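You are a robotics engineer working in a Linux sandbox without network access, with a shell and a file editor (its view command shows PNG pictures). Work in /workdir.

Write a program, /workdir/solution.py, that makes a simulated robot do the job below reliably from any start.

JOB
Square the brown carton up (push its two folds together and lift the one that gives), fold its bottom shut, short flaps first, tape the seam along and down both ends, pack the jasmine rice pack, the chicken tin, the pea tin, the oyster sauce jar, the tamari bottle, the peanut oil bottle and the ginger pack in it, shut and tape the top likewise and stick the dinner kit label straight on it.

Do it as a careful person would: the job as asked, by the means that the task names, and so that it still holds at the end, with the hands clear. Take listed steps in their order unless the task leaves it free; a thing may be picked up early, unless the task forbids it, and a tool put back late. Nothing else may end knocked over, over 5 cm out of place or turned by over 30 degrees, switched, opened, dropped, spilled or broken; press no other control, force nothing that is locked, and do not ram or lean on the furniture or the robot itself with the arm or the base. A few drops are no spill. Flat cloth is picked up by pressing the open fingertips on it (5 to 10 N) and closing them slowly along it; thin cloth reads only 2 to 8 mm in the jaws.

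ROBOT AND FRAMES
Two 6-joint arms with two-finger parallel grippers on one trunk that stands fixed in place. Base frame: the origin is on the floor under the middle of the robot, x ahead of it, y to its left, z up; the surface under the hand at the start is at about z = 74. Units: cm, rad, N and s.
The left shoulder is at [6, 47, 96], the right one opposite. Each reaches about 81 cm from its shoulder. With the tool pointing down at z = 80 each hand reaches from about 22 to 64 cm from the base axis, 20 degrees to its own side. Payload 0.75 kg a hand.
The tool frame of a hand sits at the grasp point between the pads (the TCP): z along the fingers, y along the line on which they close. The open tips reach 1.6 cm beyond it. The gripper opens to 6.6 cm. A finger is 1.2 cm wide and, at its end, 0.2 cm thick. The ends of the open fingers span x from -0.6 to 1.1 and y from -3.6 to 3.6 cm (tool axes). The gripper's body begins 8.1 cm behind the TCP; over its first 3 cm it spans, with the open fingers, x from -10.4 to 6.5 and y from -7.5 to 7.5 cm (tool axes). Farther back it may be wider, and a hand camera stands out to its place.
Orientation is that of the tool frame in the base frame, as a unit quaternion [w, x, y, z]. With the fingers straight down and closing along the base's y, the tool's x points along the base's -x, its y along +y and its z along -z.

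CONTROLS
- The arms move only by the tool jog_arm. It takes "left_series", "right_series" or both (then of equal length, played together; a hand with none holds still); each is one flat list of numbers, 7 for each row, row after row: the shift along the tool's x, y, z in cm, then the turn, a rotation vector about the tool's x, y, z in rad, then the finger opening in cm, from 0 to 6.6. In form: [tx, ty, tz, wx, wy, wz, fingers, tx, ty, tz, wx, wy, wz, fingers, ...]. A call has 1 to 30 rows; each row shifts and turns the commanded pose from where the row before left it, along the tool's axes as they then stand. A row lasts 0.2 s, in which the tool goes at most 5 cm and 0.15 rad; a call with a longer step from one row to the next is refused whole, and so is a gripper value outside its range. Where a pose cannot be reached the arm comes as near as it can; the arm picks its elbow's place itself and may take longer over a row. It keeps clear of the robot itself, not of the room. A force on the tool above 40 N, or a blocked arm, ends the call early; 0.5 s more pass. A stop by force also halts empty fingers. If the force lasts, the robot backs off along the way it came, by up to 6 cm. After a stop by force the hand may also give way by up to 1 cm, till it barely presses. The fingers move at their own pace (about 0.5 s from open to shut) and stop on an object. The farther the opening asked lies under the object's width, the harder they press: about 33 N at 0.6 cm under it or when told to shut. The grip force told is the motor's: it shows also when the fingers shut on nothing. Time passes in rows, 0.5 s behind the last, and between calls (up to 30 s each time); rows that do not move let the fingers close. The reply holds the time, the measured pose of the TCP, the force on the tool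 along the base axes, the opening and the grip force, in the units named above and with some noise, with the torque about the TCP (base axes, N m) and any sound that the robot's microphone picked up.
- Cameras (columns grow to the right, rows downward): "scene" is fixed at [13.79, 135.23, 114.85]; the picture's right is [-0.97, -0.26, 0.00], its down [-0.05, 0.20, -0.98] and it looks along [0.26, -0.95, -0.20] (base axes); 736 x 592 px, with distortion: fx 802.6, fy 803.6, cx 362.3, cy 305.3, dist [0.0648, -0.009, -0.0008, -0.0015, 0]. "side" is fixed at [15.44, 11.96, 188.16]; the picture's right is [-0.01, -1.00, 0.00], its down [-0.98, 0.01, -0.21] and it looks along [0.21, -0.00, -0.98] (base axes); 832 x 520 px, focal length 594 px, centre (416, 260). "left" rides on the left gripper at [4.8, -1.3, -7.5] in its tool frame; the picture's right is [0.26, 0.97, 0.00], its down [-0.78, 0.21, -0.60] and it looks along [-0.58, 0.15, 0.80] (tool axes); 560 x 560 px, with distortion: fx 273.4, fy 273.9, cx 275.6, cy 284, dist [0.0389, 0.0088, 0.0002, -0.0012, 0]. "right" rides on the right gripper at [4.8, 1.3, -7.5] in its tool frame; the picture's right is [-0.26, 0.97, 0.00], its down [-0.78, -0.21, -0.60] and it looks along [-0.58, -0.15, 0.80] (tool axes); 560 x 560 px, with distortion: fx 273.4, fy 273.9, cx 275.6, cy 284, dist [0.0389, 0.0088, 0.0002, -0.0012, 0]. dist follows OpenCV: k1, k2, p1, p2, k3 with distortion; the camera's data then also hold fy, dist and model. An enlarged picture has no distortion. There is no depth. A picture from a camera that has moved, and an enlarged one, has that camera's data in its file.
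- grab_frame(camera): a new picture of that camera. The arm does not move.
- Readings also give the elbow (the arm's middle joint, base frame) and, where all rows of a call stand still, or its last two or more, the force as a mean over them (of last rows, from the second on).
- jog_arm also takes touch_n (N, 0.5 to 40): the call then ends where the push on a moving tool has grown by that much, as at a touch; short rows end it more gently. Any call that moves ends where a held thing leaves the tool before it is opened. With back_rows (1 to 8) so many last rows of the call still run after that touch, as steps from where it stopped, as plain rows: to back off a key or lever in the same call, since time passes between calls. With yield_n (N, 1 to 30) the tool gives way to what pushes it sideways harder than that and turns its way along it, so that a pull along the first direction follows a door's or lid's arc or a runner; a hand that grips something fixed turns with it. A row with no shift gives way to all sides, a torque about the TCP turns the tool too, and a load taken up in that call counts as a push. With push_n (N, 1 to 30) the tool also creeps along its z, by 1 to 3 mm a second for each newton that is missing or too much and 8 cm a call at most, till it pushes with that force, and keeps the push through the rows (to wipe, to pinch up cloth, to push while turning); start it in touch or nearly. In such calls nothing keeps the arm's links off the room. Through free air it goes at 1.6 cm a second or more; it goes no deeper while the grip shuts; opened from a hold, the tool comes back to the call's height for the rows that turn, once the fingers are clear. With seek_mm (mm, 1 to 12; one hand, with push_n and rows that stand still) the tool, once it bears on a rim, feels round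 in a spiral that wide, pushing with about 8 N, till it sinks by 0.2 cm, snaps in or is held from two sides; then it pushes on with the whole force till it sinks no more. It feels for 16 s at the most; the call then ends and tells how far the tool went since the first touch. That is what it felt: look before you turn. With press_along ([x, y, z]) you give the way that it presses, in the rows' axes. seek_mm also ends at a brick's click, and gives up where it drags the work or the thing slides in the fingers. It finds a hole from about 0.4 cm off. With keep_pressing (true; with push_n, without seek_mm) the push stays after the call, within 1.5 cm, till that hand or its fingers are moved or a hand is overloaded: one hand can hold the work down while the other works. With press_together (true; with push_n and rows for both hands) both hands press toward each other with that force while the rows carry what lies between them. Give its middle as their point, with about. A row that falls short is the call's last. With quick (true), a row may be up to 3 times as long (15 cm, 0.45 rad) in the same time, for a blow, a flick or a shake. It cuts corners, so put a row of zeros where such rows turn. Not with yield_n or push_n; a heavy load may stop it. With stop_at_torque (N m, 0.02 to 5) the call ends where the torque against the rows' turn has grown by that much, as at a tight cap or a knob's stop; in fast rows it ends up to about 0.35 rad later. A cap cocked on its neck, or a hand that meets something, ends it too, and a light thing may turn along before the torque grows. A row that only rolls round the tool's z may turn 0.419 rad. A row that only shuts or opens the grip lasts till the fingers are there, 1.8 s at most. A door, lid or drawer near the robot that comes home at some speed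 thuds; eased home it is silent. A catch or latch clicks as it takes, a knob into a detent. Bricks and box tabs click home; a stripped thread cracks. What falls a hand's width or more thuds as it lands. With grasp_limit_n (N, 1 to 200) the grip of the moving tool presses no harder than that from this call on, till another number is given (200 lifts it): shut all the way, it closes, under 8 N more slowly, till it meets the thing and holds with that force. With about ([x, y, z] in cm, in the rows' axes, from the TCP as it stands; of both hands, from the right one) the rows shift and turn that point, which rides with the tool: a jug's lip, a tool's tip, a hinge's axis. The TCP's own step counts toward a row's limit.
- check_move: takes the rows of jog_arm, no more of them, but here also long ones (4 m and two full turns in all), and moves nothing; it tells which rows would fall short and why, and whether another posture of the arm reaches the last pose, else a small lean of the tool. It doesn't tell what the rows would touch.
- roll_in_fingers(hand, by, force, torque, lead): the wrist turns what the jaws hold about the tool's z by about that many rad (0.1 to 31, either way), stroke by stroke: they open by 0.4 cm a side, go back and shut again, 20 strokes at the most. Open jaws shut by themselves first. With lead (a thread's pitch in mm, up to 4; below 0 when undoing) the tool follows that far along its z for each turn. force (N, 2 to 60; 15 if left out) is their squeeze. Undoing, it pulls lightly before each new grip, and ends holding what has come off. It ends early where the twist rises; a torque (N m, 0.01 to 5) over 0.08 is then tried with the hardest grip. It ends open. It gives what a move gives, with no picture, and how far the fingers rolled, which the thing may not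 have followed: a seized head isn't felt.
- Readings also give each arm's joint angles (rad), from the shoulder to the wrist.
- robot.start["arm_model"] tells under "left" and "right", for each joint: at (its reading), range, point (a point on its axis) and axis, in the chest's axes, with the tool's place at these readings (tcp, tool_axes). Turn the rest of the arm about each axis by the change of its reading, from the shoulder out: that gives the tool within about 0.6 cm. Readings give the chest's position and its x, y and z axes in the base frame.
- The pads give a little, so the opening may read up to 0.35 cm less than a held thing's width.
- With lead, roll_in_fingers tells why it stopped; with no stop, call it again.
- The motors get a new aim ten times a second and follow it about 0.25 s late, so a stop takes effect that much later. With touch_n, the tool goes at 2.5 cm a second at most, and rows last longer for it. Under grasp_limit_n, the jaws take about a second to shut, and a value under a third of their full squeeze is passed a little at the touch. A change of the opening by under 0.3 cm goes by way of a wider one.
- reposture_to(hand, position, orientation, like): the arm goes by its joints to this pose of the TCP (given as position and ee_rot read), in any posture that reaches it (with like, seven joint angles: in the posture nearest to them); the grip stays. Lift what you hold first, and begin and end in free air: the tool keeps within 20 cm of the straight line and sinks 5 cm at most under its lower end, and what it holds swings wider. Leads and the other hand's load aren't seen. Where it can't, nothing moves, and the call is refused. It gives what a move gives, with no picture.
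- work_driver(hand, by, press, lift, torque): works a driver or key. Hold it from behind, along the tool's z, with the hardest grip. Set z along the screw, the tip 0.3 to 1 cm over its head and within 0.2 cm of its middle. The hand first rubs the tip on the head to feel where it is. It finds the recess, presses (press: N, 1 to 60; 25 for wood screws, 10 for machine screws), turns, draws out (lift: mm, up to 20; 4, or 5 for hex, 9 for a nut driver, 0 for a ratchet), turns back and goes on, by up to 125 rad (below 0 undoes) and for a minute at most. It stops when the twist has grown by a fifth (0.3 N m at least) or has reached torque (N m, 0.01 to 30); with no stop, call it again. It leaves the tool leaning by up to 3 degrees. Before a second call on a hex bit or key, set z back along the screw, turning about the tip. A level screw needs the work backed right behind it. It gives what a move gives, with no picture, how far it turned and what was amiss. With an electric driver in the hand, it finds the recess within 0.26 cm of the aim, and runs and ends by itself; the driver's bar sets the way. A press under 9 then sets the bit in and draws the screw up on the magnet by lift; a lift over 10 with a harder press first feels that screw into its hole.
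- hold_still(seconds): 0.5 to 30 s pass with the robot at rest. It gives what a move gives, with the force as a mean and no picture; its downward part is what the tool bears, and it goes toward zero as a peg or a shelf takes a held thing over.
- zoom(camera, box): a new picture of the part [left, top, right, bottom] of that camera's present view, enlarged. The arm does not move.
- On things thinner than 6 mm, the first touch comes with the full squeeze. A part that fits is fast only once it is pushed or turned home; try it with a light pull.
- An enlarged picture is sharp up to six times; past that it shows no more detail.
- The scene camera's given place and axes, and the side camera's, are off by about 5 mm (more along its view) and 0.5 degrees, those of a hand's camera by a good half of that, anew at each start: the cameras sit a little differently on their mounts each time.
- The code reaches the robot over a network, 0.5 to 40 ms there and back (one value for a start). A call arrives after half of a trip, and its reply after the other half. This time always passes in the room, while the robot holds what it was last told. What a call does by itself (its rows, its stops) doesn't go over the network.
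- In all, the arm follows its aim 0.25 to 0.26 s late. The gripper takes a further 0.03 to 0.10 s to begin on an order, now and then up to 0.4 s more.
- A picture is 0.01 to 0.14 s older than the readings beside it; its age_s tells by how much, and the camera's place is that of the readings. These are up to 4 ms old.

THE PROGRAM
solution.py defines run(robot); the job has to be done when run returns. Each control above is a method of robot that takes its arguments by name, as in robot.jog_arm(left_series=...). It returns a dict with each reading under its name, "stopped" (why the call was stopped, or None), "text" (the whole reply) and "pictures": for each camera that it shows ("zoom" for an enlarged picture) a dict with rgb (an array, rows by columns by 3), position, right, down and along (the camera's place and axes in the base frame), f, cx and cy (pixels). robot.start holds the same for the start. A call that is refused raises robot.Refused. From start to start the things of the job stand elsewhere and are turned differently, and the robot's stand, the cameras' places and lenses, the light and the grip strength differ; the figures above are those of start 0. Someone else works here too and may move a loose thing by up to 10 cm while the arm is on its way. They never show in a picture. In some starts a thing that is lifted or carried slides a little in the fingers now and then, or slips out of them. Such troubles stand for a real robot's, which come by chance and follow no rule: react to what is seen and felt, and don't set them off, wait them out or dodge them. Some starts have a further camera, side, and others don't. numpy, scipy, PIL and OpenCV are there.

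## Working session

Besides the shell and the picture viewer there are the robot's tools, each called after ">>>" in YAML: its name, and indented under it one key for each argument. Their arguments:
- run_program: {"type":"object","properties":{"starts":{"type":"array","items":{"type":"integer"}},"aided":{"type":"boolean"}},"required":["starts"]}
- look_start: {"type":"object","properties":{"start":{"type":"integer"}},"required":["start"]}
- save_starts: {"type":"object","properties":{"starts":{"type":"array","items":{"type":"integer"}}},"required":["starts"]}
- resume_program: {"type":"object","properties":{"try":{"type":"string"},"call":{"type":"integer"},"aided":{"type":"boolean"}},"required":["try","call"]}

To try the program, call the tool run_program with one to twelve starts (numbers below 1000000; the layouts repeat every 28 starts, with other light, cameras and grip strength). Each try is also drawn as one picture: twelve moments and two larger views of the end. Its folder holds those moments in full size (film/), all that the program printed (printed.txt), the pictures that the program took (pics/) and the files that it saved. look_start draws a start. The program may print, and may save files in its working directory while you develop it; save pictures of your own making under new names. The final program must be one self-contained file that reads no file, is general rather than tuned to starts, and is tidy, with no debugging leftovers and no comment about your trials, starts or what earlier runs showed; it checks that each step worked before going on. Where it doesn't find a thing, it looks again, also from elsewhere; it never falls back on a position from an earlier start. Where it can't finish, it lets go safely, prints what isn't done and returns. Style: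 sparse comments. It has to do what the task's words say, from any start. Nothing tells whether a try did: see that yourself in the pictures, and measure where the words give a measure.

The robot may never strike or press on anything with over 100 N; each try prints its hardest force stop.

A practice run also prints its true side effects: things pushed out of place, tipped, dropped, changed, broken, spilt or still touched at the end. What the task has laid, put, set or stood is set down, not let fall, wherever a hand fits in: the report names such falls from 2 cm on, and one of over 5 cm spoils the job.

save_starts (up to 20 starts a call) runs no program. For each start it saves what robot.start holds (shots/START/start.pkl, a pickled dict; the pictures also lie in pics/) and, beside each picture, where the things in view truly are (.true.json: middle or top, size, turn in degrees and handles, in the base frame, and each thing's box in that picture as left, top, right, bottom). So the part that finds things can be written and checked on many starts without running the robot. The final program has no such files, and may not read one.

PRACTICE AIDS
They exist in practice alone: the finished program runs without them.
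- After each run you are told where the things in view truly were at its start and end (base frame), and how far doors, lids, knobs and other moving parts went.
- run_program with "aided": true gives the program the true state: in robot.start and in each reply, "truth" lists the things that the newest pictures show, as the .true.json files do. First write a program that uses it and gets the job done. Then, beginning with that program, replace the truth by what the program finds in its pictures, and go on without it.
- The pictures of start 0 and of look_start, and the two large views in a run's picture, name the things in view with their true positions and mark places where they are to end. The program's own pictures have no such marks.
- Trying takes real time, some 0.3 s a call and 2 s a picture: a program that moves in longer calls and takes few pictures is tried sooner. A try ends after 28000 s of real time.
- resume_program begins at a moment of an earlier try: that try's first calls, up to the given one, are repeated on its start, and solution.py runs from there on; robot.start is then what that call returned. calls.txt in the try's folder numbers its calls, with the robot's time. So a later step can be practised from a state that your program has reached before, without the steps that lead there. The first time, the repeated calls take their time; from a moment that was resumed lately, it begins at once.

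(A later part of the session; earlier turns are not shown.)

```bash
cd /workdir && cat src/f_groceries.py src/g_carton.py
```

```text
# ---- Groceries ----

SLOTS = ((-7, -2.1, 0), (6.3, 3.1, 0), (7, -3.4, 0), (1.6, -0.6, 0), (-7.3, 3.8, 0), (-0.9, -5, 0), (-1.3, 4.6, 90))


def slot(cell, thing, carton):
    x, y, yaw = SLOTS[cell.groceries.index(thing)]
    return carton.frame @ spot(x, y, -5.1, yaw)


def holds(arm, thing, frame, obstacles, slack=2, rise=5):
    """For each tilt and width of grip, the room that it leaves round a thing and the best tool pose."""
    best = {}
    for tilt, azimuth in itertools.product(range(0, 90 if thing.fallen else 41, 8), range(0, 360, 10 if thing.round else 90)):
        T = frame @ turn(Z, azimuth) @ tip((0.8 * sin(tilt), 0, thing.height - thing.bite), lean(tilt, X), -X)
        width = thing.head[1 - azimuth // 90 % 2]
        spare = 59.7 - max(stretch(arm.side, shift(0, 0, z) @ T) for z in (0, rise))
        for q in postures(arm.side, T)[:1] if spare > 0 else []:
            gap = clearance(hand_parts(T, min(OPEN, width + slack)), obstacles + FURNITURE) + 0.5
            room = min(2, spare, gap, 10 * ease(q), 10 * q[4] - 2, 1.5 * (OPEN - width)) - tilt / 200 - abs(q[5]) / 20
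            if room > best.get((tilt, width), [-1])[0]:
                best[tilt, width] = room, T
    return best


def common(here, there):
    """The room, the width and the two tool poses of the best grip that suits two places."""
    options = [(min(here[key][0], there[key][0]), key[1], here[key][1], there[key][1]) for key in here if key in there]
    return max(options, key=lambda option: option[0], default=(-1, None, None, None))


def straddle(arm, thing, grasp):
    """Lowers the open fingers round a grocery, a little to one side if a finger comes down on it."""
    for aside in (0, 0.5, -1):
        thing.frame = pose(aside * arm.goal[:3, 1]) @ thing.frame
        arm.move(shift(0, 0, 2.4) @ thing.frame @ grasp, thing.frame @ grasp, speed=5)
        if arm.lag[2] < 0.7:
            return


def pick(cell, arm, thing, there):
    """Takes a grocery up in a grip that suits its destination; returns the tool pose for that."""
    for _ in tries(5, f'the {thing.name} does not stay in its place'):
        room, width, T, end = common(holds(arm, thing, thing.frame, cell.loose(thing)), there)
        require(room > -0.3, f'the {thing.name} cannot be grasped')
        grasp, hover = inv(thing.frame) @ T, shift(0, 0, 2) @ T @ shift(0, 0, -7)
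        arm.grip = OPEN
        arm.reach(arm.within_reach(hover), shift(0, 0, 3) @ T, T)
        if cell.sight(thing, arm) < 1.5:
            arm.move(shift(0, 0, 5) @ thing.frame @ grasp, shift(0, 0, 3) @ thing.frame @ grasp, speed=12)
            if cell.sight(thing, arm) < 1:
                arm.grip = min(OPEN, width + 2)
                arm.correct()
                straddle(arm, thing, grasp)
                require(arm.clasp(width), f'the fingers missed the {thing.name}')
                arm.carry(thing, 1.2)
                end = end @ pose(arm.lag @ arm.goal[:3, :3] * (1, 0, 1))
                arm.slide(0, 0, 5, speed=10)
                return end


def place(arm, T, rise):
    """Sets a grocery down, a little to one side if it meets something on the way."""
    def lower(T):
        arm.move(shift(0, 0, rise - 2) @ T, speed=8)
        arm.correct()
        for z in np.linspace(rise - 2, 0.15, rise // 2)[1:]:
            arm.move(shift(0, 0, z) @ T, speed=7)
            if arm.lag[2] > 1.1:
                break
        return z + arm.lag[2] < 1.8

    arm.reach(shift(0, 0, rise) @ T, T)
    for count in tries(5, f'the {arm.held.name} cannot be set down'):
        aside = bool(count) * heading(bearing(T[:3, 0]) + (0, 0, 180, 90, 270)[count])
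        if lower(pose(aside) @ T):
            break
        arm.move(shift(0, 0, rise) @ T, speed=10)
    arm.carry()
    arm.fingers(arm.gap + 0.9)
    arm.slide(0, 0, rise, speed=10)


def slot_holds(cell, thing, carton):
    earlier = cell.groceries[:cell.groceries.index(thing)]
    inside = [part for other in earlier for part in other.shape(slot(cell, other, carton))]
    options = holds(cell.left, thing, slot(cell, thing, carton), carton.parts() + inside, 0.7, 13)
    most = common(options, options)[0]
    return {key: (room + max(0, 1.1 - most), T) for key, (room, T) in options.items() if room > min(0.5, most - 0.35)}


def free_spots(cell, thing, avoid, rest):
    """Places on the table for a grocery, from the left edge inward."""
    others, rated, foot = cell.loose(thing, cell.carton), [], thing.parts()[0]
    radius = thing.height / 2 if rest[2, 2] < 0.5 else foot.half[0] if foot.curved else 0.9 * norm(foot.half[:2])
    for x, y in itertools.product(np.arange(cell.front + 4.5, 62, 1.5), np.arange(min(cell.edge - 4, 54), -15, -1.5)):
        body = [drum(shift(x, y, TABLE), radius, 0, thing.height, None)]
        gap = clearance(body, others)
        if gap > 1.3 and clearance(body, avoid) > 0:
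            rated.append((2 * min(gap, 2.5) + y / 3 - x / 12, x, y))
    return [shift(x, y, TABLE) for _, x, y in sorted(rated, reverse=True)]


def set_aside(cell, arm, thing, avoid, onward=None, rest=np.eye(4)):
    """Puts a grocery on a free spot from which the left hand can take it on; False if there is none."""
    obstacles = cell.loose(thing)
    here = holds(arm, thing, thing.frame, obstacles)
    spots = free_spots(cell, thing, avoid, rest)
    for need in (0.8, 0):
        for ground in spots if common(here, here)[0] > need else []:
            outward = bearing(ground[:3, 3] - SHOULDER['left'])
            for frame in [ground @ turn(Z, outward + yaw) @ rest for yaw in ((0,) if thing.round else (0, 45, 90, -45))]:
                there = holds(arm, thing, frame, obstacles)
                later = there if arm is cell.left else holds(cell.left, thing, frame, obstacles)
                if min(common(here, there)[0], common(later, onward or later)[0]) > need:
                    cell.other(arm).park()
                    place(arm, pick(cell, arm, thing, there), 5)
                    return True
    return False


def make_handy(cell, thing, carton, avoid):
    """Moves a grocery that is in the way or cannot be packed from where it stands; False while that is still so."""
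    onward = slot_holds(cell, thing, carton)
    if clearance(thing.parts(), avoid) > 0 and common(holds(cell.left, thing, thing.frame, cell.loose(thing)), onward)[0] > 0.45:
        return True
    return set_aside(cell, cell.left, thing, avoid, onward)


def hand_over(cell, thing):
    here = holds(cell.left, thing, thing.frame, [])
    return common(here, here)[0] <= 0 and set_aside(cell, cell.right, thing, cell.carton.parts())


def stand_again(cell, thing):
    """Stands a fallen grocery up, if need be after laying it where that can be done."""
    for _ in range(3):
        if thing.fallen:
            moves = itertools.product((np.eye(4), *thing.sides), cell.arms)
            require(any(set_aside(cell, arm, thing, cell.carton.parts(), None, rest) for rest, arm in moves), f'the {thing.name} lies out of reach')


def pack(cell, thing):
    cell.right.park()
    cell.measure(cell.left, 1, 8)
    if not make_handy(cell, thing, cell.carton, cell.carton.parts()):
        hand_over(cell, thing)
        raise Trouble(f'the {thing.name} stands out of reach')
    place(cell.left, pick(cell, cell.left, thing, slot_holds(cell, thing, cell.carton)), 13)
# ---- The carton ----

INVERTED, UPRIGHT = TABLE + 13.6, TABLE + 5.8
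SPREAD = -69


def on_flap(carton, k, angle, point, along, camera):
    """The tool pose with the tips at a point of a flap; the directions are the carton's."""
    R = carton.frame[:3, :3]
    return tip(apply(carton.flap(k, angle), point), R @ along, R @ camera)


def on_bed(start, end, share, s, height=0):
    """A fingertip on the flat carton, a share of its way from one spot to another."""
    point = apply(blend(start, end, share), (np.clip(40 - (start + end)[0, 3] / 2, -4, 2), 14.5 * s - 7.5, 1 - 0.2 * s + height))
    outward = (point - SHOULDER[SIDES[s < 0]]) * (1, 1, 0)
    return tip(point, lean(np.clip(2 * norm(outward) - 102, 10, 40), outward), -outward)


def on_fold(bed, s, angle, press=0.0, lift=0.0):
    """An edge of the closed tips pressing into the left or right fold of a lying carton that is open by an angle."""
    late = np.interp(angle, (50, 90), (0, 1))
    bed = bed @ shift(0, -4 * late, 0)
    if s > 0:
        return bed @ tip((0, 11 - press, 0.22 + 0.3 * late + lift), lean(34 + 10 * late, -Y), -X) @ shift(0, 0.2, 0)
    point = (0, press - 11 - 16 * cos(angle), 0.43 + 16 * sin(angle) + lift)
    return bed @ tip(point, lean(23 + late * np.interp(bed[1, 3], (6, 17), (-15, 7)), Y), Y) @ shift(-0.55, 0, 0)


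def opening_way(bed, s, ajar=0):
    return [on_fold(bed, s, ajar, -1.2, 4)] + [on_fold(bed @ shift(0, 1.2, 0), s, angle) for angle in (ajar, 90)]


def pinch(carton, k, off=0.0):
    return carton.flap(k, carton.upper[k]) @ tip((off, -2 if k == FAR else -2.8, 6.05), lean(45, Y), Y if k == FAR else -Y)


def sheared(cell, corner):
    """The inverted carton on the spot where its corners are bent."""
    far = spot(48, np.clip(0.4 * cell.bed[1, 3] - 5, -7, 0.5) + (90 - corner) / 9, INVERTED + 0.5, 0)
    return Carton(far @ inv(Carton(np.eye(4), corner).wall(FAR)), corner)


def clamp(frame, s, grip, slope, gap):
    """Open tips against a long wall, toward the upper flaps' side by a slope."""
    camera, twist = grip
    point = shift(0, s * (8.35 + gap + 0.55 * abs(sin(slope))), -3)
    return frame @ point @ turn(Y, twist) @ tip(0, vec(0, -s * cos(slope), -sin(slope)), camera * Z)


def choose_sites(cell):
    def room(bed):
        return min(2, clearance(Carton.lying(*bed[:2, 3], 0).parts() + hand_parts(on_fold(bed, -1, 0, -2), 0), tools))

    tools = cell.gun.parts() + cell.feeder.parts()
    cell.bed = max((spot(46, y, TABLE, 0) for y in range(-8, 19)), key=room)
    x = np.clip(cell.front + 7, 37, 38)
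    cell.bottom_site, cell.top_site = spot(x, -1, INVERTED, -36), spot(x, -1, UPRIGHT, -34)


def workroom(cell):
    """What the carton and the left hand will sweep until the bottom is shut."""
    beds = [blend(cell.carton.bed, cell.bed, t) for t in np.linspace(0, 1, 5)]
    frames = [blend(sheared(cell, 90).frame, cell.bottom_site, t) for t in (0.5, 1)]
    parts = [Part(bed, (-15, -28.5, 0), (15, 12.5, 9)) for bed in beds] + [Part(T, (-13, -10, -14), (13, 10, 0)) for T in frames]
    parts += [part for corner in range(40, 141, 20) for part in sheared(cell, corner).parts()]
    hands = [on_bed(cell.carton.bed, cell.bed, share, 1) for share in np.linspace(0, 1, 5)]
    hands += [on_fold(cell.bed, 1, angle, press) for angle, press in ((0, -1.7), (90, -1.2))]
    return parts + [part for T in hands for part in hand_parts(T, 0)]


def packing_room(cell):
    hands = [clamp(cell.top_site @ turn(Y, 180), 1, (camera, 0), -42, gap) for camera in (-1, 1) for gap in (-1, 4)]
    parts = [Part(cell.top_site, (-x, -y, -6), (x, y, 6)) for x, y in ((20, 9), (12, 17))]
    return parts + [part for T in hands for part in hand_parts(T, 0)]


def make_room(cell, needed):
    """Clears what is needed now, and as far as it can leaves the groceries ready for packing."""
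    def stow(thing):
        return clearance(thing.parts(), needed) < -0.5 and set_aside(cell, cell.left, thing, needed)

    needed, later = ([Part(part.frame, -part.half - 1, part.half + 1, None, part.curved) for part in parts]
                     for parts in (needed, packing_room(cell)))
    carton, waiting = Carton(cell.top_site, 90, [SPREAD] * 4, 90), cell.groceries
    for _ in range(12):
        left = [thing for thing in waiting if not make_handy(cell, thing, carton, needed + later)]
        if len(left) == len(waiting) and not any(stow(thing) or hand_over(cell, thing) for thing in left):
            break
        waiting = left
    require(all(clearance(thing.parts(), needed) > -1.5 for thing in waiting), 'there is no room for the carton')


def slide_to_bed(cell):
    for count in tries(5, 'the flat carton does not slide'):
        cell.measure(cell.right, 0.5)
        ends = cell.carton.bed, cell.bed
        if np.dot(apart(*ends), (1, 20)) < 2 + 0.4 * count and cell.right.entry(opening_way(ends[0], -1))[0] > 0.05:
            return
        for arm in cell.arms:
            arm.grip = 0
            arm.reach(on_bed(*ends, 0, arm.sign, 3), on_bed(*ends, 1, arm.sign))
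        cell.both(lambda s: [on_bed(*ends, 0, s)], 4, lambda s: -3 * Z)
        cell.both(lambda s: [on_bed(*ends, share, s) for share in np.linspace(0, 1, 6)], 7, lambda s: -4 * Z)
        cell.both(lambda s: [on_bed(*ends, 1, s, 5)], 10)
        cell.carton.become(Carton.lying(*cell.bed[:2, 3], 0))
        cell.left.park()


def open_up(cell):
    """Pushes the two folds together and lifts the one that gives."""
    def squeeze(force, *angles):
        diagonal = unit((0, 22 + 16 * cos(angles[-1]), -16 * sin(angles[-1])))
        cell.both(lambda s: [on_fold(beds[s], s, max(a, ajar)) for a in angles], 4, lambda s: force * (diagonal if s < 0 else -Y))

    ajar = cell.carton.corner - 3 if cell.carton.corner > 7 else 0
    if not ajar:
        slide_to_bed(cell)
    bed = cell.carton.bed @ shift(0, 1.2, 0)
    for arm in cell.arms:
        arm.grip = 0
        arm.reach(*opening_way(cell.carton.bed, arm.sign, ajar))
    cell.both(lambda s: [on_fold(cell.carton.bed, s, ajar, -1.2)], 4, lambda s: (-1.5 if s > 0 or ajar else -3.5) * Z)
    beds = {arm.sign: pose(arm.lag * (1, arm.sign > 0, 1)) @ bed for arm in cell.arms}
    cell.right.move(*[on_fold(beds[-1], -1, max(1.2, ajar), press) for press in (-2.2, 0)], speed=3)
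    for force, *angles in ((8, 0.4), (20, 8), (20, 16), (8, 25, 35), (6, 50))[3 * (ajar > 8):]:
        squeeze(force, *angles)
    if (cell.left.lag - cell.right.lag) @ bed[:3, 1] < 2.3:
        squeeze(4, 65, 80, 90)
        cell.right.move(*[on_fold(bed, -1, 90, press, lift) for press, lift in ((-3, 0), (-11, 2), (-19, 6))])
        cell.carton.become(Carton.lying(*apply(bed, -4 * Y)[:2], bearing(bed[:3, 0]), 30))
    else:
        squeeze(8, 35, 20, 2)
        cell.right.move(on_fold(bed, -1, 2, -2), on_fold(bed, -1, 2, -2, 8), speed=6)
    cell.left.move(on_fold(beds[1], 1, 50, -0.5, 0.3), speed=4)
    cell.left.slide(0, 0, 12)
    cell.left.park()
    cell.measure(cell.right, 8)
    require(cell.carton.corner > 23, 'the carton did not open')


def take_flap(cell, arm, way, *later):
    """Pinches a flap; a function gives the poses and openings on the way there, from the carton as last measured."""
    for _ in tries(3, 'the fingers miss the flap'):
        poses, gaps = zip(*way())
        arm.grip = gaps[0]
        arm.reach(*poses, *later)
        for T, gap in zip(poses[1:], gaps[1:]):
            arm.grip = gap
            arm.move(T, speed=6)
        if arm.clasp(0.3):
            return
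        arm.fingers(2.5)
        arm.move(*poses[::-1], speed=8)
        cell.measure(arm, 8)


def stand_up(cell):
    """Takes the carton by a short bottom flap and stands it on its top flaps."""
    def way():
        T = pinch(carton, FAR)
        return [(shift(0, 0, 5) @ T @ shift(-2, 0, -6.3), 4.5), (T @ shift(-2, 0, -6.3), 4.5), (T, 4.5)]

    carton, arm, end = cell.carton, cell.right, sheared(cell, 46)
    take_flap(cell, arm, way, shift(0, 0, 14) @ pinch(carton, FAR))
    arm.carry(carton)
    arm.slide(0, 0, 14)
    arm.reach(shift(0, 0, 5) @ pinch(end, FAR), pinch(end, FAR), pinch(Carton(cell.bottom_site), FAR))
    arm.move(pinch(end, FAR), speed=6)
    arm.carry()
    carton.become(end)
    cell.measure(cell.left, 8)


def square(cell):
    """Bends the corners past square, so that they stay square, and carries the carton to where it is closed."""
    def bring(*cartons, speed=12, lift=1.3):
        cell.both(lambda s: [shift(0, 0, lift) @ pinch(carton, 1 + s) for carton in cartons], speed)

    def way():
        return [(pinch(cell.carton, NEAR, off) @ shift(0, 0, -back), gap)
                for off, back, gap in ((0.5, 7, 3.4), (0.5, 1.2, 3.4), (0, 1.2, 1.4), (0, 0, 1.4))]

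    arm, site, corner = cell.left, cell.bottom_site, 90
    take_flap(cell, arm, way, *[pinch(sheared(cell, a), NEAR) for a in (46, 90, 150)], pinch(Carton(site), NEAR))
    bring(*[sheared(cell, a) for a in np.linspace(cell.carton.corner, 152, 14)])
    cell.wait(2)
    bring(*[sheared(cell, a) for a in np.linspace(152, 90, 9)])
    bring(*[Carton(blend(sheared(cell, 90).frame, shift(0, 0, 0.5) @ site, t)) for t in np.linspace(0, 1, 6)], speed=8)
    for _ in tries(4, 'the carton does not stay square'):
        cell.carton.become(Carton(site))
        bring(Carton(site, corner), speed=4, lift=0)
        arm.fingers(4.5)
        arm.back(7)
        cell.measure(arm, 5)
        if abs(cell.carton.corner - 90) < 3.6:
            return
        corner += 90 - cell.carton.corner
        take_flap(cell, arm, way)


def fold_short_flap(cell, arm):
    """Bends a short flap far into the carton, so that it stays level."""
    def pushing(*steps):
        return [crease @ tip((-inward, 3 + drift * (z < 5), z), lean(tilt, Y), -Y) for inward, z, tilt in steps]

    crease = cell.carton.flap(1 + arm.sign, 0)
    for drift in (0, 1, -1):
        way = pushing((-2, 10, 40), (-2, 6.5, 35), (1, 6.5, 35), (4, 4, 30), (4.5, 0, 25), (3.5, -3.3, 20), (1.85 + 0.35 * arm.sign, -4, 20))
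        arm.grip = 0
        arm.reach(*way)
        arm.move(*way, speed=7)
        jammed = arm.lag[2] > 2.5
        cell.wait(0.5 if jammed else 10)
        arm.move(*pushing((4, -2, 20), (5, 4, 30), (5, 10, 40))[int(jammed):], speed=10)
        if not jammed:
            break
    cell.carton.upper[1 + arm.sign] = 88


def straddle_seam(cell):
    way = [cell.carton.top @ tip((-6, y, z), lean(40, X), -X) for y, z in ((2.5, 9.5), (2, 6), (1, 3), (0, 0.3))]
    cell.left.grip = OPEN
    cell.left.reach(*way)
    cell.left.move(*way, speed=8)
    cell.left.move(way[-1], push=-9 * Z)


def hold_seam(cell):
    """The left hand leaves its long flap and comes down on both, which frees the right hand; False if one gets away."""
    arm = cell.left
    arm.move(shift(0, 0, 3) @ arm.goal, shift(1, 5, 10) @ arm.goal)
    cell.carton.upper[:] = 90, 50, 90, 90
    straddle_seam(cell)
    cell.carton.upper[:] = 90
    cell.right.move(shift(0, 0, 3) @ cell.right.goal, shift(-2, -10, 8) @ cell.right.goal)
    if cell.flaps_down(cell.measure(cell.right, 3, 1), (LEFT, RIGHT), (SPREAD, 30, 50)):
        return True
    arm.slide(0, 0, 12, speed=8)
    cell.carton.upper[1::2] = 30
    return False


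def shut_bottom(cell):
    def folding(s, angle, off=0.5, x=-2.5):
        return on_flap(carton, 2 - s, angle, (off, -s * x, 6 - angle / 90), lean(46 - angle / 15, -s * Y), -Y)

    def steadying():
        T = on_flap(carton, LEFT, carton.upper[LEFT], (0, 5, 6.4), lean(20, X), X)
        return [(T @ shift(0, 0, -4), 4.5), (T, 4.5)]

    carton, left, right = cell.carton, cell.left, cell.right
    fold_short_flap(cell, left)
    for count in tries(3, 'a short flap stands up again'):
        take_flap(cell, left, steadying)
        if not count:
            right.fingers(4)
            right.back(6)
        fold_short_flap(cell, right)
        left.fingers(4)
        left.back(4)
        left.park()
        if cell.flaps_down(cell.measure(right, 2, 10), (FAR, NEAR), (10, 35, 55)) and carton.upper[FAR] > 83 - 4 * count:
            break
        right.park()
    for _ in tries(3, 'the long flaps do not stay down'):
        for arm in cell.arms:
            arm.grip = OPEN
            arm.reach(shift(0, 0, 1) @ folding(arm.sign, 0, 4), folding(arm.sign, 0), folding(arm.sign, 91))
        cell.both(lambda s: [folding(s, 0, 2.5)])
        cell.both(lambda s: [folding(s, angle) for angle in range(0, 86 + 7 * s, 13)], 6)
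        left.move(left.goal, push=-4 * Z)
        right.move(folding(-1, 78, x=5), folding(-1, 91, x=5), speed=6)
        if hold_seam(cell):
            return


def turn_over(cell):
    def way(s, grip, direction):
        begin = [shift(0, 0, z) @ clamp(start, s, grip, slope, gap) for z, slope, gap in ((6, 42, 4), (0, 42, 2), (0, 42, -1), (9, 35, -1))]
        end = [shift(0, 0, z) @ clamp(cell.top_site @ turn(Y, 180), s, grip, -slope, gap)
               for z, slope, gap in ((11, 35, -1), (3, 41, -0.8), (0.3, 42, -0.4), (0.3, 42, 2.5), (8, 42, 5))]
        return begin + [clamp(spot(41, -1, 97, -5) @ turn(Y, direction * a), s, grip, 0, -1) for a in range(0, 181, 20)] + end

    def best(arm, direction):
        ways = [way(arm.sign, (camera, twist), direction) for twist in (0, -8, 8) for camera in (1, -1)]
        return max(((min(0.15, arm.entry(w)[0]), w) for w in ways), key=lambda r: r[0])

    def follow(first, last, speed):
        cell.move({arm: plan[arm][1][first:last] for arm in cell.arms}, speed)

    start = cell.carton.frame
    plan = max(({arm: best(arm, direction) for arm in cell.arms} for direction in (1, -1)), key=lambda p: min(r[0] for r in p.values()))
    for arm in cell.arms:
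        arm.grip = OPEN
        arm.reach(*plan[arm][1])
    for leg in ((1, 2, 18), (2, 3, 4), (3, 4, 8), (4, 15, 18)):
        follow(*leg)
    with contextlib.suppress(Trouble):
        follow(15, 17, 6)
    follow(17, 18, 5)
    follow(18, 19, 18)
    cell.carton.become(Carton(cell.top_site, 180 - cell.carton.corner, lower=90))
    cell.right.park()
    cell.measure(cell.left)


def spread_flaps(cell):
    """Bends the top flaps outward, out of the hand's way."""
    def long(s, angle, off):
        return on_flap(carton, 2 - s, angle, (off, 0, 6), lean(20 + angle / 20, 0.6 * X - s * Y), -X)

    def short(s, angle, off):
        return on_flap(carton, 1 + s, angle, (off, 0, 6), lean(20, 0.3 * X - s * Y), -X)

    carton = cell.carton
    for arm in cell.arms:
        arm.grip = 0
        arm.reach(shift(0, 0, 5) @ long(arm.sign, 0, -2), long(arm.sign, -120, 0), short(arm.sign, -120, 0))
    for inside in (long, short):
        cell.both(lambda s: [inside(s, 0, -2)] + [inside(s, -a, -0.6) for a in range(0, 121, 15)], 8)
        cell.wait(8)
        cell.both(lambda s: [inside(s, -a, -1.5) for a in (90, 60, 30, 0)], 10)
    carton.upper[:] = SPREAD


def shut_top(cell):
    def short(s, angle, off, r, side=0):
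        toward = -s * Y + s * X * np.interp(angle, (0, 50, 75), (0.45, 0.3, 0))
        return on_flap(carton, 1 + s, angle, (off, side, r), lean(np.interp(angle, (-50, 25), (42, 32)), toward), toward)

    def wedge(x, z):
        return carton.top @ tip((x, 4, z), lean(35, -Y), -Y)

    def fold_short():
        """Lifts and folds both short flaps; the open left hand then keeps them down, a finger on each."""
        lift = ((-70, 2.6, 9.5), (-70, 2.7, 7.4), (-50, 2.6, 6.3), (-25, 1.5, 5.8), (0, 0.7, 6), (25, 0.6, 6), (50, 0.5, 6), (75, 0.3, 6), (92, 0.2, 6))
        for arm in cell.arms:
            arm.grip = 0
            arm.reach(shift(0, 0, 3) @ short(arm.sign, *lift[0]), *[short(arm.sign, *step) for step in lift])
        cell.both(lambda s: [short(s, *step) for step in lift], 8)
        left.move(wedge(-8, 8))
        left.fingers(OPEN)
        cell.move({left: [wedge(*xz) for xz in ((-7.5, 6.5), (-4, 5.5), (-1.5, 2.5), (-0.8, 1.2), (0, 0.3), (0, -1.6))],
                   right: [short(-1, 100, 0.2, 5.5, -4)]}, 6)
        right.move(short(-1, 90, 6, 6, -6), short(-1, 90, 9, 6, -16))
        carton.upper[::2] = 95

    def fold_long(arm):
        toward = arm.sign * (0.25 * X - Y)
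        way = [on_flap(carton, 2 - arm.sign, angle, (off, 3, r), lean(tilt, toward), toward) for angle, off, r, tilt in (
            (-70, 2.4, 10, 55), (-70, 2.2, 7.1, 55), (-50, 1.6, 6.2, 55), (-25, 0.8, 6, 50), (0, 0.5, 6, 45), (25, 0.5, 6, 40),
            (50, 0.5, 6, 40), (75, 0.3, 5.5, 40), (90, -0.4, 5, 40))]
        arm.grip = 0
        arm.reach(shift(0, 0, 6) @ way[0], *way)
        arm.move(*way, speed=8)
        carton.upper[2 - arm.sign] = 90

    carton, left, right = cell.carton, cell.left, cell.right
    cell.measure(left, 1, 8)
    for _ in tries(3, 'the short flaps do not stay down'):
        fold_short()
        if cell.flaps_down(cell.measure(right, 1, 4), (FAR, NEAR), (SPREAD, -40, 0, 30)):
            break
        left.move(wedge(0, 11))
        carton.upper[::2] = 0
    for _ in tries(3, 'the long flaps do not stay down'):
        fold_long(right)
        left.slide(0, 0, 8.6)
        fold_long(left)
        if hold_seam(cell):
            return
        left.park()
```

```bash
cd /workdir && cat dev/hook.py dev/extra.py build.py; cat dry.sh; ls dev runs | head -120
```

```text
# ======== development harness ========
import pickle, os, sys, time, traceback
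np.set_printoptions(precision=1, suppress=True, linewidth=250)
_LOG = open('log.txt', 'w'); _CALLS = open('moves.txt', 'w')
def log(*a): print(*a, file=_LOG, flush=True); print(*a, file=_CALLS, flush=True)
def fmt(v): return '(' + ','.join('%.1f' % x for x in v) + ')'
class _Robot:
    def __init__(s, robot): s.r = robot; s.start = robot.start; s.Refused = robot.Refused; s.n = 0; s.truth = {}; s.now = {}; s.last = robot.start; s.see(robot.start)
    def see(s, r): s.now = {t['name']: t for t in r.get('truth') or []}; s.truth.update(s.now)
    def __getattr__(s, name):
        def call(**k):
            s.n += 1; r = getattr(s.r, name)(**k); s.see(r)
            if name in ('jog_arm', 'hold_still'): s.last = r
            if r['stopped']: log('   !!', s.n, r['stopped'])
            extra = {a: b for a, b in r.items() if a not in ('stopped', 'text', 'time', 'chest position', 'chest axes', 'pictures', 'truth', 'taken', 'stops so far') and 'stopped' not in a and not a.startswith(('left_', 'right_'))}
            extra = {a: b for a, b in extra.items() if 'joints allow' not in a}
            if extra and name != 'zoom': (log if set(extra) - {'heard'} or 'thud' in str(extra) else lambda *a: print(*a, file=_CALLS))('   --', s.n, extra)
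            return r
        return call
def _where(): return ' '.join(f'{f.name}:{f.lineno}' for f in traceback.extract_stack()[:-2] if f.filename == __file__ and f.lineno > _FIRST and f.lineno < _LAST and f.name not in ('run', '<lambda>', 'attempt'))
def _state():
    o = []
    for n, t in R.now.items():
        if 'now' in t and 'carton' in n: o.append('S=%.0f' % (180 - t['now'] if 'back' in n else t['now']) if 'wall' in n else ''.join(w[0] for w in n.split()[2:4]) + '=%.0f' % t['now'] if abs(t['now']) > 1.5 else '')
    t = R.now.get('brown carton')
    return ' '.join(sorted(set(o))) + (f" C{fmt(t['centre'])} y{t['yaw']:g} t{t['tilt']:g}" if t else '')
def _wrap(owner, name):
    def deco(f):
        old = getattr(owner, name) if owner else globals()[name]
        new = lambda *a, **k: f(old, *a, **k)
        setattr(owner, name, new) if owner else globals().__setitem__(name, new)
    return deco
@_wrap(Hands, 'play')
def _(old, c, tracks, *a, **k):
    try: return old(c, tracks, *a, **k)
    finally:
        print(R.n, R.last['time'], _where(), *[f"| {a.side[0]} {fmt(a.at[:3,3])} e{fmt(a.lag)} F{np.round(R.last[a.side+'_contact_force']).astype(int).tolist()} g{a.gap}{_feel(a)}" for a in tracks], _state(), file=_CALLS, flush=True)
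        for a, t in tracks.items():
            if np.abs(t[-1] - a.reading).max() > 1.5 and not R.last['stopped']: log('   branch', R.n, t[-1], a.reading)
class _P(pickle.Pickler):
    def persistent_id(s, o): return o.__name__ if isinstance(o, type) and globals().get(o.__name__) is o else 'R' if o is R else None
class _U(pickle.Unpickler):
    def persistent_load(s, n): return globals()[n]
def _dump(name, o): _P(open(name + '.pk', 'wb')).dump(o)
def _pstate(p): return {**vars(p), 'rgb': cv2.imencode('.jpg', p.rgb[..., ::-1], [1, 97])[1], 'clear': cv2.imencode('.png', p.clear)[1]}
def _pset(p, d): vars(p).update(d, rgb=np.ascontiguousarray(cv2.imdecode(d['rgb'], 1)[..., ::-1]), clear=cv2.imdecode(d['clear'], 0))
Picture.__getstate__, Picture.__setstate__ = _pstate, _pset
_SEEN = []; _FITS = []; _ALL = []
@_wrap(Cell, 'picture')
def _(old, c, *a, **k):
    p = old(c, *a, **k); p.n = R.n; p.truth = dict(R.now); p.where = _where(); _SEEN[:] = [p]; _dump(f'p{R.n:04d}', p); return p
@_wrap(None, 'fit')
def _(old, *a, **k):
    r = old(*a, **k); _FITS[:] = [r]; _ALL.append(r); return r
_Q = [0]
@_wrap(None, 'refine')
def _(old, *a, **k):
    r = old(*a, **k); _Q[0] = r[1]; return r
def _draw(name, parts):
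    p = _SEEN[0]; im = p.rgb[..., ::-1].copy()
    for u in Outline(p, parts, 2).pixels: cv2.circle(im, tuple(np.rint(u).astype(int).tolist()), 1, (0, 255, 0), -1)
    cv2.putText(im, f'{START} {R.n} {name}', (5, 25), 0, .8, (0, 255, 255), 2); cv2.imwrite(f'v_{R.n:04d}_{name}.jpg', im)
def _off(th):
    n = {'tape gun': 'red tape gun', 'label feeder': 'dinner kit label'}.get(th.name, th.name); t = R.truth.get(n)
    if not t or th.frame is None: return f'{th.name[:4]} ?'
    c = th.frame @ shift(0, 0, 0 if 'label' in n else 2.9 if 'gun' in n else th.height / 2)
    return f"{th.name[:4]}{fmt(c[:2,3]-t['centre'][:2])}" + ('' if th.round else '%.0f' % wrap(bearing(th.frame[:3, 0]) - t['yaw'] - 90 * ('label' in n), 180)) + (f" TILT{t['tilt']}" if t['tilt'] > 3 else '')
def _coff(c):
    t = R.now.get('brown carton')
    return f"at{fmt(c.carton.frame[:2,3])} y{c.carton.yaw:.0f} S{c.carton.corner:.0f} {c.carton.upper.round().astype(int).tolist()} " + (f"err{fmt(c.carton.wall(LEFT)[:3,3]-t['centre'])}{wrap(c.carton.yaw-t['yaw'],180):.0f}" if t else '')
@_wrap(Cell, 'measure')
def _(old, c, *a, **k):
    try: return old(c, *a, **k)
    finally: log('  measure', R.n, 'sup %.2f/%d' % _FITS[0][1:] if _FITS else '', _coff(c), '|', _state().split(' C(')[0]); _SEEN and _draw('carton', c.carton.parts())
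@_wrap(Cell, 'sight')
def _(old, c, th, *a, **k):
    r = old(c, th, *a, **k); (log if r > 1 else lambda *a: print(*a, file=_CALLS))('  sight', R.n, 'q%.2f moved %.1f' % (_Q[0], r), _off(th)); _draw(th.name[:4].strip(), th.parts()); return r
@_wrap(Cell, 'calibrate')
def _(old, c):
    try: return old(c)
    finally: log('  calibrate sup %.2f' % _FITS[0][1], fmt(c.left.errors[:6]), fmt(c.right.errors[:6]), c.carton and _coff(c))
@_wrap(None, 'gauge_gun')
def _(old, c, *a, **k):
    try: return old(c, *a, **k)
    finally:
        _draw('gun', tape_shape(c.right.at @ c.right.hold) + c.carton.parts()); H = c.right.hold @ GUN_GRASP; log('  gun', R.n, fmt(H[:3, 3]), fmt(np.degrees(rotvec(H[:3, :3]))), 'sup %.2f' % _FITS[0][1], _feel(c.right))
@_wrap(None, 'place')
def _(old, *a, **k):
    th = next(x for x in a if isinstance(x, Arm)).held; r = old(*a, **k); log('  placed', R.n, fmt(th.frame[:2, 3]), _off(th)); return r
@_wrap(None, 'let_go')
def _(old, c, *a, **k):
    e = sys.exc_info()[1]; e and log('  RETRY', R.n, str(e)[:90], [(x.name, x.lineno) for x in traceback.extract_tb(e.__traceback__) if _FIRST < x.lineno < _LAST][1:]); e and snap('retry', (42, 10, 85), 35); return old(c, *a, **k)
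@_wrap(None, 'tape_shares')
def _(old, c, *a, **k):
    r = old(c, *a, **k); log('  tape', R.n, np.round(r, 2).tolist()); return r
@_wrap(None, 'label')
def _(old, c, *a, **k):
    try: return old(c, *a, **k)
    finally: t = R.truth.get('dinner kit label'); log('  label', [(fmt(f[0]), round(f[1], 2)) for f in _ALL[-3:]], t and (fmt(apply(inv(c.carton.top), t['centre'])), t['yaw'], t['tilt']), c.carton.yaw, _state())
def _roller(a):
    t, b = R.now.get('red tape gun'), R.now.get('brown carton'); G = a.at @ a.hold; c = a.hands.carton
    if not t or not b: return ''
    u, v = unit(apply(G, (0, 0, 2.9)) - apply(G, (-9.35, -1.7, 2.9))), unit(np.array(t['centre']) - t['handles'][0]); Q = rot(np.cross(u, v)) @ G[:3, :3]
    yaw = c.yaw + wrap(b['yaw'] - c.yaw, 180); side = np.sign(apply(inv(c.frame), b['centre'])[1]); T = spot(*b['centre'], yaw) @ shift(-8 * side * cos(c.corner), -8.16 * side, 5.6)
    return 'T' + fmt(apply(inv(T), t['centre'] + Q @ (14.1, -5, 0))) + 't%d' % t['tilt']
def _feel(a):
    c = a.hands
    return (' R' + fmt(apply(inv(c.carton.top), (a.at @ a.hold @ ROLLER)[:3, 3])) + _roller(a) if a.held is c.gun else '') + _feel2(a)
def _feel2(a):
    if not a.push.any(): return ''
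    J = jacobian(a.side, a.reading); n = unit(a.push); j = (J.T @ np.r_[n, np.cross(a.at[:3, :3] @ a.point, n)] / 100 * GIVE / DRAG)
    d = (a.q - a.offset(a.q) - a.reading + a.trim + 0 * DRAG * a.drag) / DRAG
    return ' P%.0f%+.1f' % (norm(a.push), j @ d / (j @ j))
def snap(name, at=None, size=22, cam='scene'):
    p = R.r.start['pictures'].get(cam) or _CAMS[cam]; d = np.array(at) - p['position']; z = d @ p['along']; u = p['cx'] + p['f'] * (d @ p['right']) / z; v = p['cy'] + p['f'] * (d @ p['down']) / z; s = p['f'] * size / z; H, W = p['rgb'].shape[:2]
    im = R.zoom(camera=cam, box=[max(0, u - s), max(0, v - s * H / W), min(W, u + s), min(H, v + s * H / W)])['pictures']['zoom']['rgb'][..., ::-1].copy()
    cv2.putText(im, f'{START} {R.n} {name}', (5, 25), 0, .8, (0, 255, 255), 2); cv2.imwrite(f'v_{R.n:04d}_{name}.jpg', im)
START = int(os.getcwd().split('start')[-1]) if 'start' in os.getcwd() else -1
def run(robot):
    global R, _CAMS
    R = _Robot(robot); first = 0; t0 = time.time(); _CAMS = robot.start.get('pictures')
    if robot.start['time'] > 0: first, R.n, R.truth, _CAMS, cell = _U(open(f'/workdir/runs/{RESUME[START]}.pk', 'rb')).load()
    else: cell = Cell(R)
    for o, fresh in zip([cell, *cell.arms], (lambda c: [c, *c.arms])(Cell(R))): vars(o).update({k: v for k, v in vars(fresh).items() if k not in vars(o)})
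    _S = list(steps(cell)); _S.insert(2, ("-", lambda c: None))
    for k, (name, step) in list(enumerate(_S))[first:STOP]:
        try: attempt(cell, step)
        except Exception as e:
            log('FAIL', k, name, repr(e), [(x.name, x.lineno) for x in traceback.extract_tb(e.__traceback__) if x.lineno < _LAST][-5:]); snap('fail', (42, 0, 85), 35); return
        cell.wait(.5); _dump(f'm{k+1}', (k + 1, R.n, R.truth, _CAMS, cell)); log(f'# m{k+1} call {R.n} t {R.last["time"]:.0f} real {time.time()-t0:.0f} {name}')
        if k == 0:
            log('  front', cell.front, 'edge', cell.edge, *map(_off, cell.things))
            pickle.dump({'edge': cell.edge, 'front': cell.front, **{t.name: t.frame for t in cell.things}}, open(f'/workdir/data/lay{START%28}.pkl', 'wb'))
    log('DONE')
@_wrap(None, 'peel_label')
def _(old, c, *a, **k):
    r = old(c, *a, **k); c.picture(c.right); snap('peeled', c.right.at[:3, 3] - 8 * Z, 20); return r
@_wrap(Cell, 'flaps_down')
def _(old, c, p, flaps, others):
    n = len(_ALL); r = old(c, p, flaps, others); e = [(f[1] - .5) * f[2] / len(p) for f in _ALL[n:]]; log('  flaps', R.n, r, [round(a - b) for a, b in zip(e[::2], e[1::2])], _state().split(' C(')[0]); return r
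"""python3 build.py [final | STOP [try/mark ...]]"""
import glob,sys
def source(): return '\n\n'.join(open(f).read().rstrip('\n')+'\n' for f in sorted(glob.glob('/workdir/src/?_*.py')))
if __name__=='__main__':
    s=source(); open('/workdir/dev/prog.py','w').write(s); a=sys.argv[1:] or ['99']
    if a[0]!='final':
        first=s[:s.index('# ---- Looking')].count('\n'); R={int(m.split('start')[1].split('/')[0]):m for m in a[1:]}
        s+=f'\n_FIRST, _LAST, STOP, RESUME = {first}, {s.count(chr(10))+1}, {a[0]}, {R}\n'+open('/workdir/dev/hook.py').read()+open('/workdir/dev/extra.py').read()
    compile(s,'s','exec'); open('/workdir/solution.py','w').write(s)
#!/bin/bash
# dry.sh starts... : compact dry run on two cores
cd /workdir/dev; python3 -c "import vt"; A=("$@"); n=$((${#A[@]}/2))
python3 dry2.py ${A[@]:0:$n} > /tmp/d0.txt 2>&1 & sleep 2; python3 dry2.py ${A[@]:$n} > /tmp/d1.txt 2>&1; wait
grep -hv "^    " /tmp/d0.txt /tmp/d1.txt | sed -E 's/^([0-9]+):( [0-9]+)+ /\1:/; s/\| [0-9]+s .*/ok/' | cut -c1-200 | tr '\n' ' '
dev:
__pycache__
a1.py
a2.py
a3.py
a4.py
a5.py
a6.py
bot0.py
cal.pkl
calib.pkl
calposes.py
camera.py
devutil.py
dry.py
dry2.py
extra.py
fl.py
fw.py
g1.py
g2.py
g3.py
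g4.py
g5.py
g6.py
g7.py
gy.py
hook.py
k1.py
k2.py
k3.py
kin.py
layouts.py
lf.py
mock.py
motion.py
p1.py
p2.py
p3.py
prog.py
r1.py
room.py
s1.py
smoke.py
stubs.py
t1.py
t10.py
t11.py
t12.py
t13.py
t14.py
t15.py
t16.py
t2.py
t3.py
t4.py
t5.py
t6.py
t7.py
t9.py
tp.py
tq.py
tq2.py
truecam.py
ts.py
vt.py
yw.py

runs:
003_start2
004_start38
005_start10
005_start11
005_start24
005_start26
006_start24
007_start26
008_start26
009_start26
010_start26
011_start26
012_start26
013_start10
014_start10
014_start26
015_start26
016_start26
017_start26
018_start26
019_start26
020_start26
021_start26
022_start26
023_start26
024_start26
025_start26
026_start26
027_start26
028_start26
029_start26
030_start26
031_start26
032_start26
033_start26
034_start26
035_start26
036_start26
037_start26
038_start26
039_start26
040_start26
041_start26
042_start26
043_start26
044_start26
045_start26
046_start26
047_start26
048_start26
049_start26
```

```bash
cd /workdir && cat runs/079_start43/log.txt | cut -c1-220; grep -nE "^(37[0-9]|38[0-9]|39[0-9]) |--" runs/079_start43/moves.txt | tail -32 | cut -c1-260
```

```text
  calibrate sup 0.96 (-1.4,0.1,-0.1,1.9,-2.3,-3.2) (-0.6,0.0,0.2,0.8,0.6,-2.0) at(48.1,-2.6) y89 S2 [0, 0, 0, 0] err(0.3,-0.2,-0.0)-0
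# m1 call 73 t 117 real 466 find everything
  front 26.0 edge 53.5 jasm(0.3,-0.4)-1 chic(0.5,-0.3) pea (0.4,-0.4) oyst(0.5,-0.3) tama(0.8,-0.3) pean(0.5,-0.4) ging(0.5,-0.2)-2 tape(-0.4,-0.3)-1 labe(-0.1,-0.2)-1
  sight 80 q0.61 moved 1.4 jasm(0.4,-0.8)-13
  sight 83 q0.83 moved 1.6 jasm(0.4,-0.5)1
  sight 89 q0.64 moved 1.0 jasm(0.5,-0.7)-10
  sight 92 q0.83 moved 1.1 jasm(0.4,-0.5)0
  sight 95 q0.58 moved 1.1 jasm(0.4,-0.7)-10
  sight 98 q0.80 moved 1.2 jasm(0.4,-0.4)1
  sight 101 q0.60 moved 1.2 jasm(0.5,-0.7)-10
  RETRY 101 the jasmine rice pack does not stay in its place [('<lambda>', 1945), ('make_room', 1381), ('make_handy', 1270), ('set_aside', 1260), ('pick', 1186)]
  sight 108 q0.74 moved 1.2 jasm(0.3,-0.4)1
  sight 111 q0.63 moved 1.4 jasm(0.4,-0.7)-12
  sight 114 q0.73 moved 1.4 jasm(0.3,-0.4)1
  sight 117 q0.58 moved 1.2 jasm(0.4,-0.7)-10
  sight 120 q0.75 moved 1.2 jasm(0.4,-0.4)1
  sight 123 q0.61 moved 1.5 jasm(0.4,-0.7)-12
  sight 126 q0.77 moved 1.5 jasm(0.4,-0.4)1
  sight 132 q0.60 moved 1.3 jasm(0.4,-0.8)-12
  RETRY 132 the jasmine rice pack does not stay in its place [('<lambda>', 1945), ('make_room', 1381), ('make_handy', 1270), ('set_aside', 1260), ('pick', 1186)]
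  sight 139 q0.85 moved 1.4 jasm(0.4,-0.5)0
  sight 142 q0.59 moved 1.2 jasm(0.5,-0.7)-11
  sight 145 q0.72 moved 1.3 jasm(0.3,-0.4)1
  sight 148 q0.62 moved 1.5 jasm(0.4,-0.7)-12
  sight 151 q0.75 moved 1.6 jasm(0.4,-0.4)2
  sight 157 q0.62 moved 1.2 jasm(0.4,-0.8)-13
  sight 160 q0.87 moved 1.5 jasm(0.4,-0.5)1
  RETRY 160 the jasmine rice pack does not stay in its place [('<lambda>', 1945), ('make_room', 1381), ('make_handy', 1270), ('set_aside', 1260), ('pick', 1186)]
  placed 176 (30.5,49.6) jasm(0.9,-0.5)-10
  placed 190 (39.4,49.5) chic(0.6,-0.6)
  placed 204 (54.4,49.5) pea (0.6,-0.8)
  placed 218 (30.4,42.2) oyst(0.7,-0.2)
  placed 232 (36.6,43.6) pean(0.8,-0.3)
  placed 246 (60.5,45.0) ging(0.8,-0.7)-1
# m2 call 247 t 297 real 994 make room
# m3 call 248 t 298 real 996 -
  measure 251 sup 0.96/159 at(48.1,-2.6) y89 S2 [0, 0, 0, 0] err(0.3,-0.2,-0.0)-0 | 
  measure 260 sup 0.83/105 at(46.3,9.3) y89 S2 [0, 0, 0, 0] err(0.5,-0.2,-0.0)-0 |  S=2
  measure 277 sup 0.54/148 at(46.3,7.4) y90 S29 [0, 0, 0, 0] err(0.2,-0.4,-0.0)-0 |  S=29
# m4 call 278 t 347 real 1152 open the carton
  measure 289 sup 0.74/170 at(40.1,-2.0) y44 S46 [1, -2, 0, 2] err(0.1,-0.0,0.4)0 |  S=46
# m5 call 290 t 372 real 1227 stand it up
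  measure 305 sup 0.74/231 at(37.6,-0.6) y-35 S88 [-1, -1, 0, -4] err(0.5,-0.2,-0.2)-1 |  S=88
# m6 call 306 t 396 real 1313 square it
  measure 326 sup 0.71/149 at(37.8,-0.5) y-34 S91 [90, 1, 90, -1] err(0.2,-0.2,0.0)1 |  S=92 lb=94 rb=93
  flaps 326 True [-35, -23, -13, -26, -16, -10]  S=92 lb=94 rb=93
  measure 340 sup 0.65/79 at(38.4,-0.7) y-33 S90 [90, 90, 90, 90] err(0.2,-0.2,-0.1)-0 | S=92 bb=90 fb=90 lb=94 rb=93
  flaps 340 True [0, 1, -2, -7, -5, -4] S=92 bb=90 fb=90 lb=94 rb=93
# m7 call 341 t 488 real 1579 fold the bottom
  gun 354 (0.9,0.2,-0.2) (0.9,-4.4,-0.8) sup 0.73  R(8.7,1.5,3.7)T(8.9,1.8,3.7)t96
  gun 357 (0.9,0.3,-0.3) (0.9,-4.7,-1.1) sup 0.81  R(9.1,0.1,3.7)T(9.2,0.3,3.7)t90
  gun 368 (0.9,0.3,-0.2) (1.0,-5.7,-1.4) sup 0.72  R(9.6,0.4,3.6)T(10.2,0.8,3.4)t91
   -- 393 {'heard': 'thud'}
FAIL 7 tape the bottom Trouble('something slipped out of the fingers') [('reach', 616), ('travel', 610), ('<genexpr>', 610), ('play', 661), ('check_load', 440)]
287:372 535.5 tape:1865 run_gun:1826 onto_top:1802 roll:1772 | r (48.7,-7.3,113.0) e(0.1,-0.2,-0.0) F[2, 1, 10] g2.16 R(9.9,-0.5,1.3)T(10.1,-0.4,1.4)t90 P8-1.9 S=92 bb=90 fb=90 rb=93 C(42.5,6.4,87.6) y147 t90
288:   -- 373 {'heard': 'rip'}
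289:373 536.8 tape:1865 run_gun:1826 roll:1772 | r (46.9,-6.0,113.0) e(0.6,-0.6,-0.0) F[8, 5, 8] g2.16 R(8.1,-0.5,1.2)T(8.2,-0.3,1.4)t89 P8-6.4 S=92 bb=90 fb=90 rb=93 C(42.5,6.4,87.6) y147 t90
290:   -- 374 {'heard': 'rip'}
291:374 538.5 tape:1865 run_gun:1826 roll:1772 | r (43.3,-3.5,113.0) e(0.3,-0.2,-0.1) F[6, 4, 8] g2.16 R(3.6,-0.3,1.2)T(3.8,-0.1,1.3)t89 P8-4.0 S=92 bb=90 fb=90 rb=93 C(42.5,6.4,87.6) y147 t90
292:   -- 375 {'heard': 'rip'}
293:375 540.5 tape:1865 run_gun:1826 roll:1772 | r (40.0,-1.4,112.8) e(0.4,-0.3,-0.2) F[7, 5, 10] g2.16 R(-0.4,-0.3,1.1)T(-0.1,-0.2,1.3)t90 P8-2.8 S=92 bb=90 fb=90 rb=93 C(42.5,6.4,87.6) y147 t90
294:376 542.1 tape:1865 run_gun:1830 | l (31.1,17.6,100.7) e(-0.1,0.2,-0.2) F[4, -6, 2] g6.58 S=92 bb=90 fb=90 lb=94 rb=93 C(42.4,6.4,87.6) y147 t90
295:   -- 377 {'heard': 'rip'}
296:377 543.8 tape:1865 run_gun:1832 roll:1772 | r (36.0,1.3,112.9) e(0.2,-0.2,-0.2) F[4, 2, 9] g2.16 R(-4.5,-0.4,1.1)T(-4.0,-0.3,1.4)t89 P8-2.7 S=92 bb=90 fb=90 lb=94 rb=93 C(42.4,6.4,87.6) y147 t90
297:378 546.7 tape:1865 run_gun:1833 | l (47.0,8.0,97.9) e(0.1,0.3,-0.0) F[-10, 5, -2] g6.58 S=92 bb=90 fb=90 lb=94 rb=93 C(42.4,6.4,87.6) y147 t90
298:379 548.5 tape:1865 run_gun:1834 | l (44.8,2.8,95.0) e(-0.0,0.1,0.1) F[3, 0, 6] g6.58 S=92 bb=90 fb=90 lb=94 rb=93 C(42.4,6.4,87.6) y147 t90
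299:380 549.6 tape:1865 run_gun:1835 | l (44.8,2.8,95.0) e(-0.1,0.1,0.0) F[2, -1, 26] g6.57 P10+0.7 S=92 bb=90 fb=90 lb=94 rb=93 C(42.4,6.4,87.6) y147 t90
300:   -- 381 {'heard': 'rip'}
301:381 550.9 tape:1865 run_gun:1836 roll:1772 | r (33.3,2.9,112.8) e(0.0,-0.2,-0.3) F[-1, -7, 7] g2.16 R(-7.8,-0.4,1.0)T(-7.5,-0.3,1.3)t90 P8-2.1 S=92 bb=90 fb=90 lb=94 rb=93 C(42.4,6.4,87.6) y147 t90
302:   -- 382 {'heard': 'rip'}
303:382 552.0 tape:1865 run_gun:1836 roll:1772 | r (31.9,4.3,112.8) e(0.3,0.1,-0.3) F[0, -8, 10] g2.16 R(-9.5,0.0,1.0)T(-9.1,0.2,1.4)t90 P8-2.1 S=92 bb=90 fb=90 lb=94 rb=93 C(42.4,6.4,87.6) y147 t90
304:383 555.1 tape:1865 run_gun:1837 down_near_wall:1812 swing:1762 | r (22.9,10.1,114.2) e(0.2,0.1,0.4) F[-1, -10, -5] g2.16 R(-14.4,0.2,2.9)T(-14.1,0.1,3.2)t90 S=92 bb=90 fb=90 lb=94 rb=93 C(42.4,6.4,87.6) y147 t90
305:384 557.8 tape:1865 run_gun:1837 down_near_wall:1814 swing:1762 | r (13.0,16.6,101.5) e(0.2,0.1,0.5) F[2, -11, -2] g2.16 R(-14.4,0.2,-0.8)T(-14.2,0.3,-0.5)t90 S=92 bb=90 fb=90 lb=94 rb=93 C(42.4,6.4,87.6) y147 t90
306:   -- 385 {'heard': 'rip'}
307:385 558.9 tape:1865 run_gun:1837 down_near_wall:1815 roll:1772 | r (14.3,15.3,100.3) e(-0.3,-0.0,-0.7) F[-5, 15, -8] g2.17 R(-12.6,-0.3,-1.9)T(-12.3,-0.3,-1.5)t89 P2+0.7 S=92 bb=90 fb=90 lb=94 rb=93 C(42.4,6.4,87.6) y147 t90
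308:386 559.7 tape:1865 run_gun:1837 down_near_wall:1815 roll:1772 | r (14.5,15.1,100.7) e(-0.0,-0.2,-0.3) F[-6, 8, -8] g2.19 R(-12.3,-0.5,-1.5)T(-12.4,-0.5,-1.7)t89 P4-0.0 S=92 bb=90 fb=90 lb=94 rb=93 C(42.4,6.4,87.6) y147 t90
309:387 560.4 tape:1865 run_gun:1837 down_near_wall:1815 roll:1772 | r (14.7,15.1,100.8) e(0.2,-0.2,-0.3) F[-7, 5, -8] g2.25 R(-11.9,-0.4,-1.1)T(-12.3,-0.4,-1.6)t90 P6-1.0 S=92 bb=90 fb=90 lb=94 rb=93 C(42.4,6.4,87.6) y147 t90
310:388 561.4 tape:1865 run_gun:1837 down_near_wall:1815 roll:1772 | r (14.9,15.2,101.0) e(0.3,-0.2,1.0) F[-6, 6, -1] g2.32 R(-11.5,-0.1,-0.3)T(-12.4,-0.5,-1.6)t91 P6-0.6 S=92 bb=90 fb=90 lb=94 rb=93 C(42.4,6.4,87.6) y147 t90
311:   -- 389 {'heard': 'rip'}
312:389 562.3 tape:1865 run_gun:1837 down_near_wall:1815 roll:1772 | r (14.7,15.3,99.6) e(0.1,-0.1,0.8) F[-6, 7, 0] g2.33 R(-11.3,-0.0,-0.7)T(-12.3,-0.7,-2.5)t91 P6-0.4 S=92 bb=90 fb=90 lb=94 rb=93 C(42.4,6.4,87.6) y147 t90
313:   -- 390 {'heard': 'rip'}
314:390 563.2 tape:1865 run_gun:1837 down_near_wall:1815 roll:1772 | r (14.6,15.3,98.1) e(0.1,-0.1,0.3) F[-7, 7, 0] g2.35 R(-11.2,-0.1,-1.9)T(-12.4,-0.7,-3.9)t90 P6-1.2 S=92 bb=90 fb=90 lb=94 rb=93 C(42.4,6.4,87.6) y147 t90
315:   -- 391 {'heard': 'snap'}
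316:391 567.9 tape:1865 run_gun:1837 down_near_wall:1817 swing:1762 | r (22.7,10.5,116.6) e(0.3,0.3,-0.2) F[-1, 0, -10] g2.29 R(-17.9,0.3,4.8)T(-19.5,0.1,5.2)t89 S=92 bb=90 fb=90 lb=94 rb=93 C(42.4,6.4,87.6) y147 t90
317:   -- 393 {'heard': 'thud'}
318:393 575.4 tape:1865 run_gun:1838 return_gun:1740 | r (49.0,-37.2,114.3) e(-0.2,0.1,0.5) F[-5, 2, 0] g0.01 S=92 bb=90 fb=90 lb=94 rb=93 C(42.4,6.4,87.6) y147 t90
```

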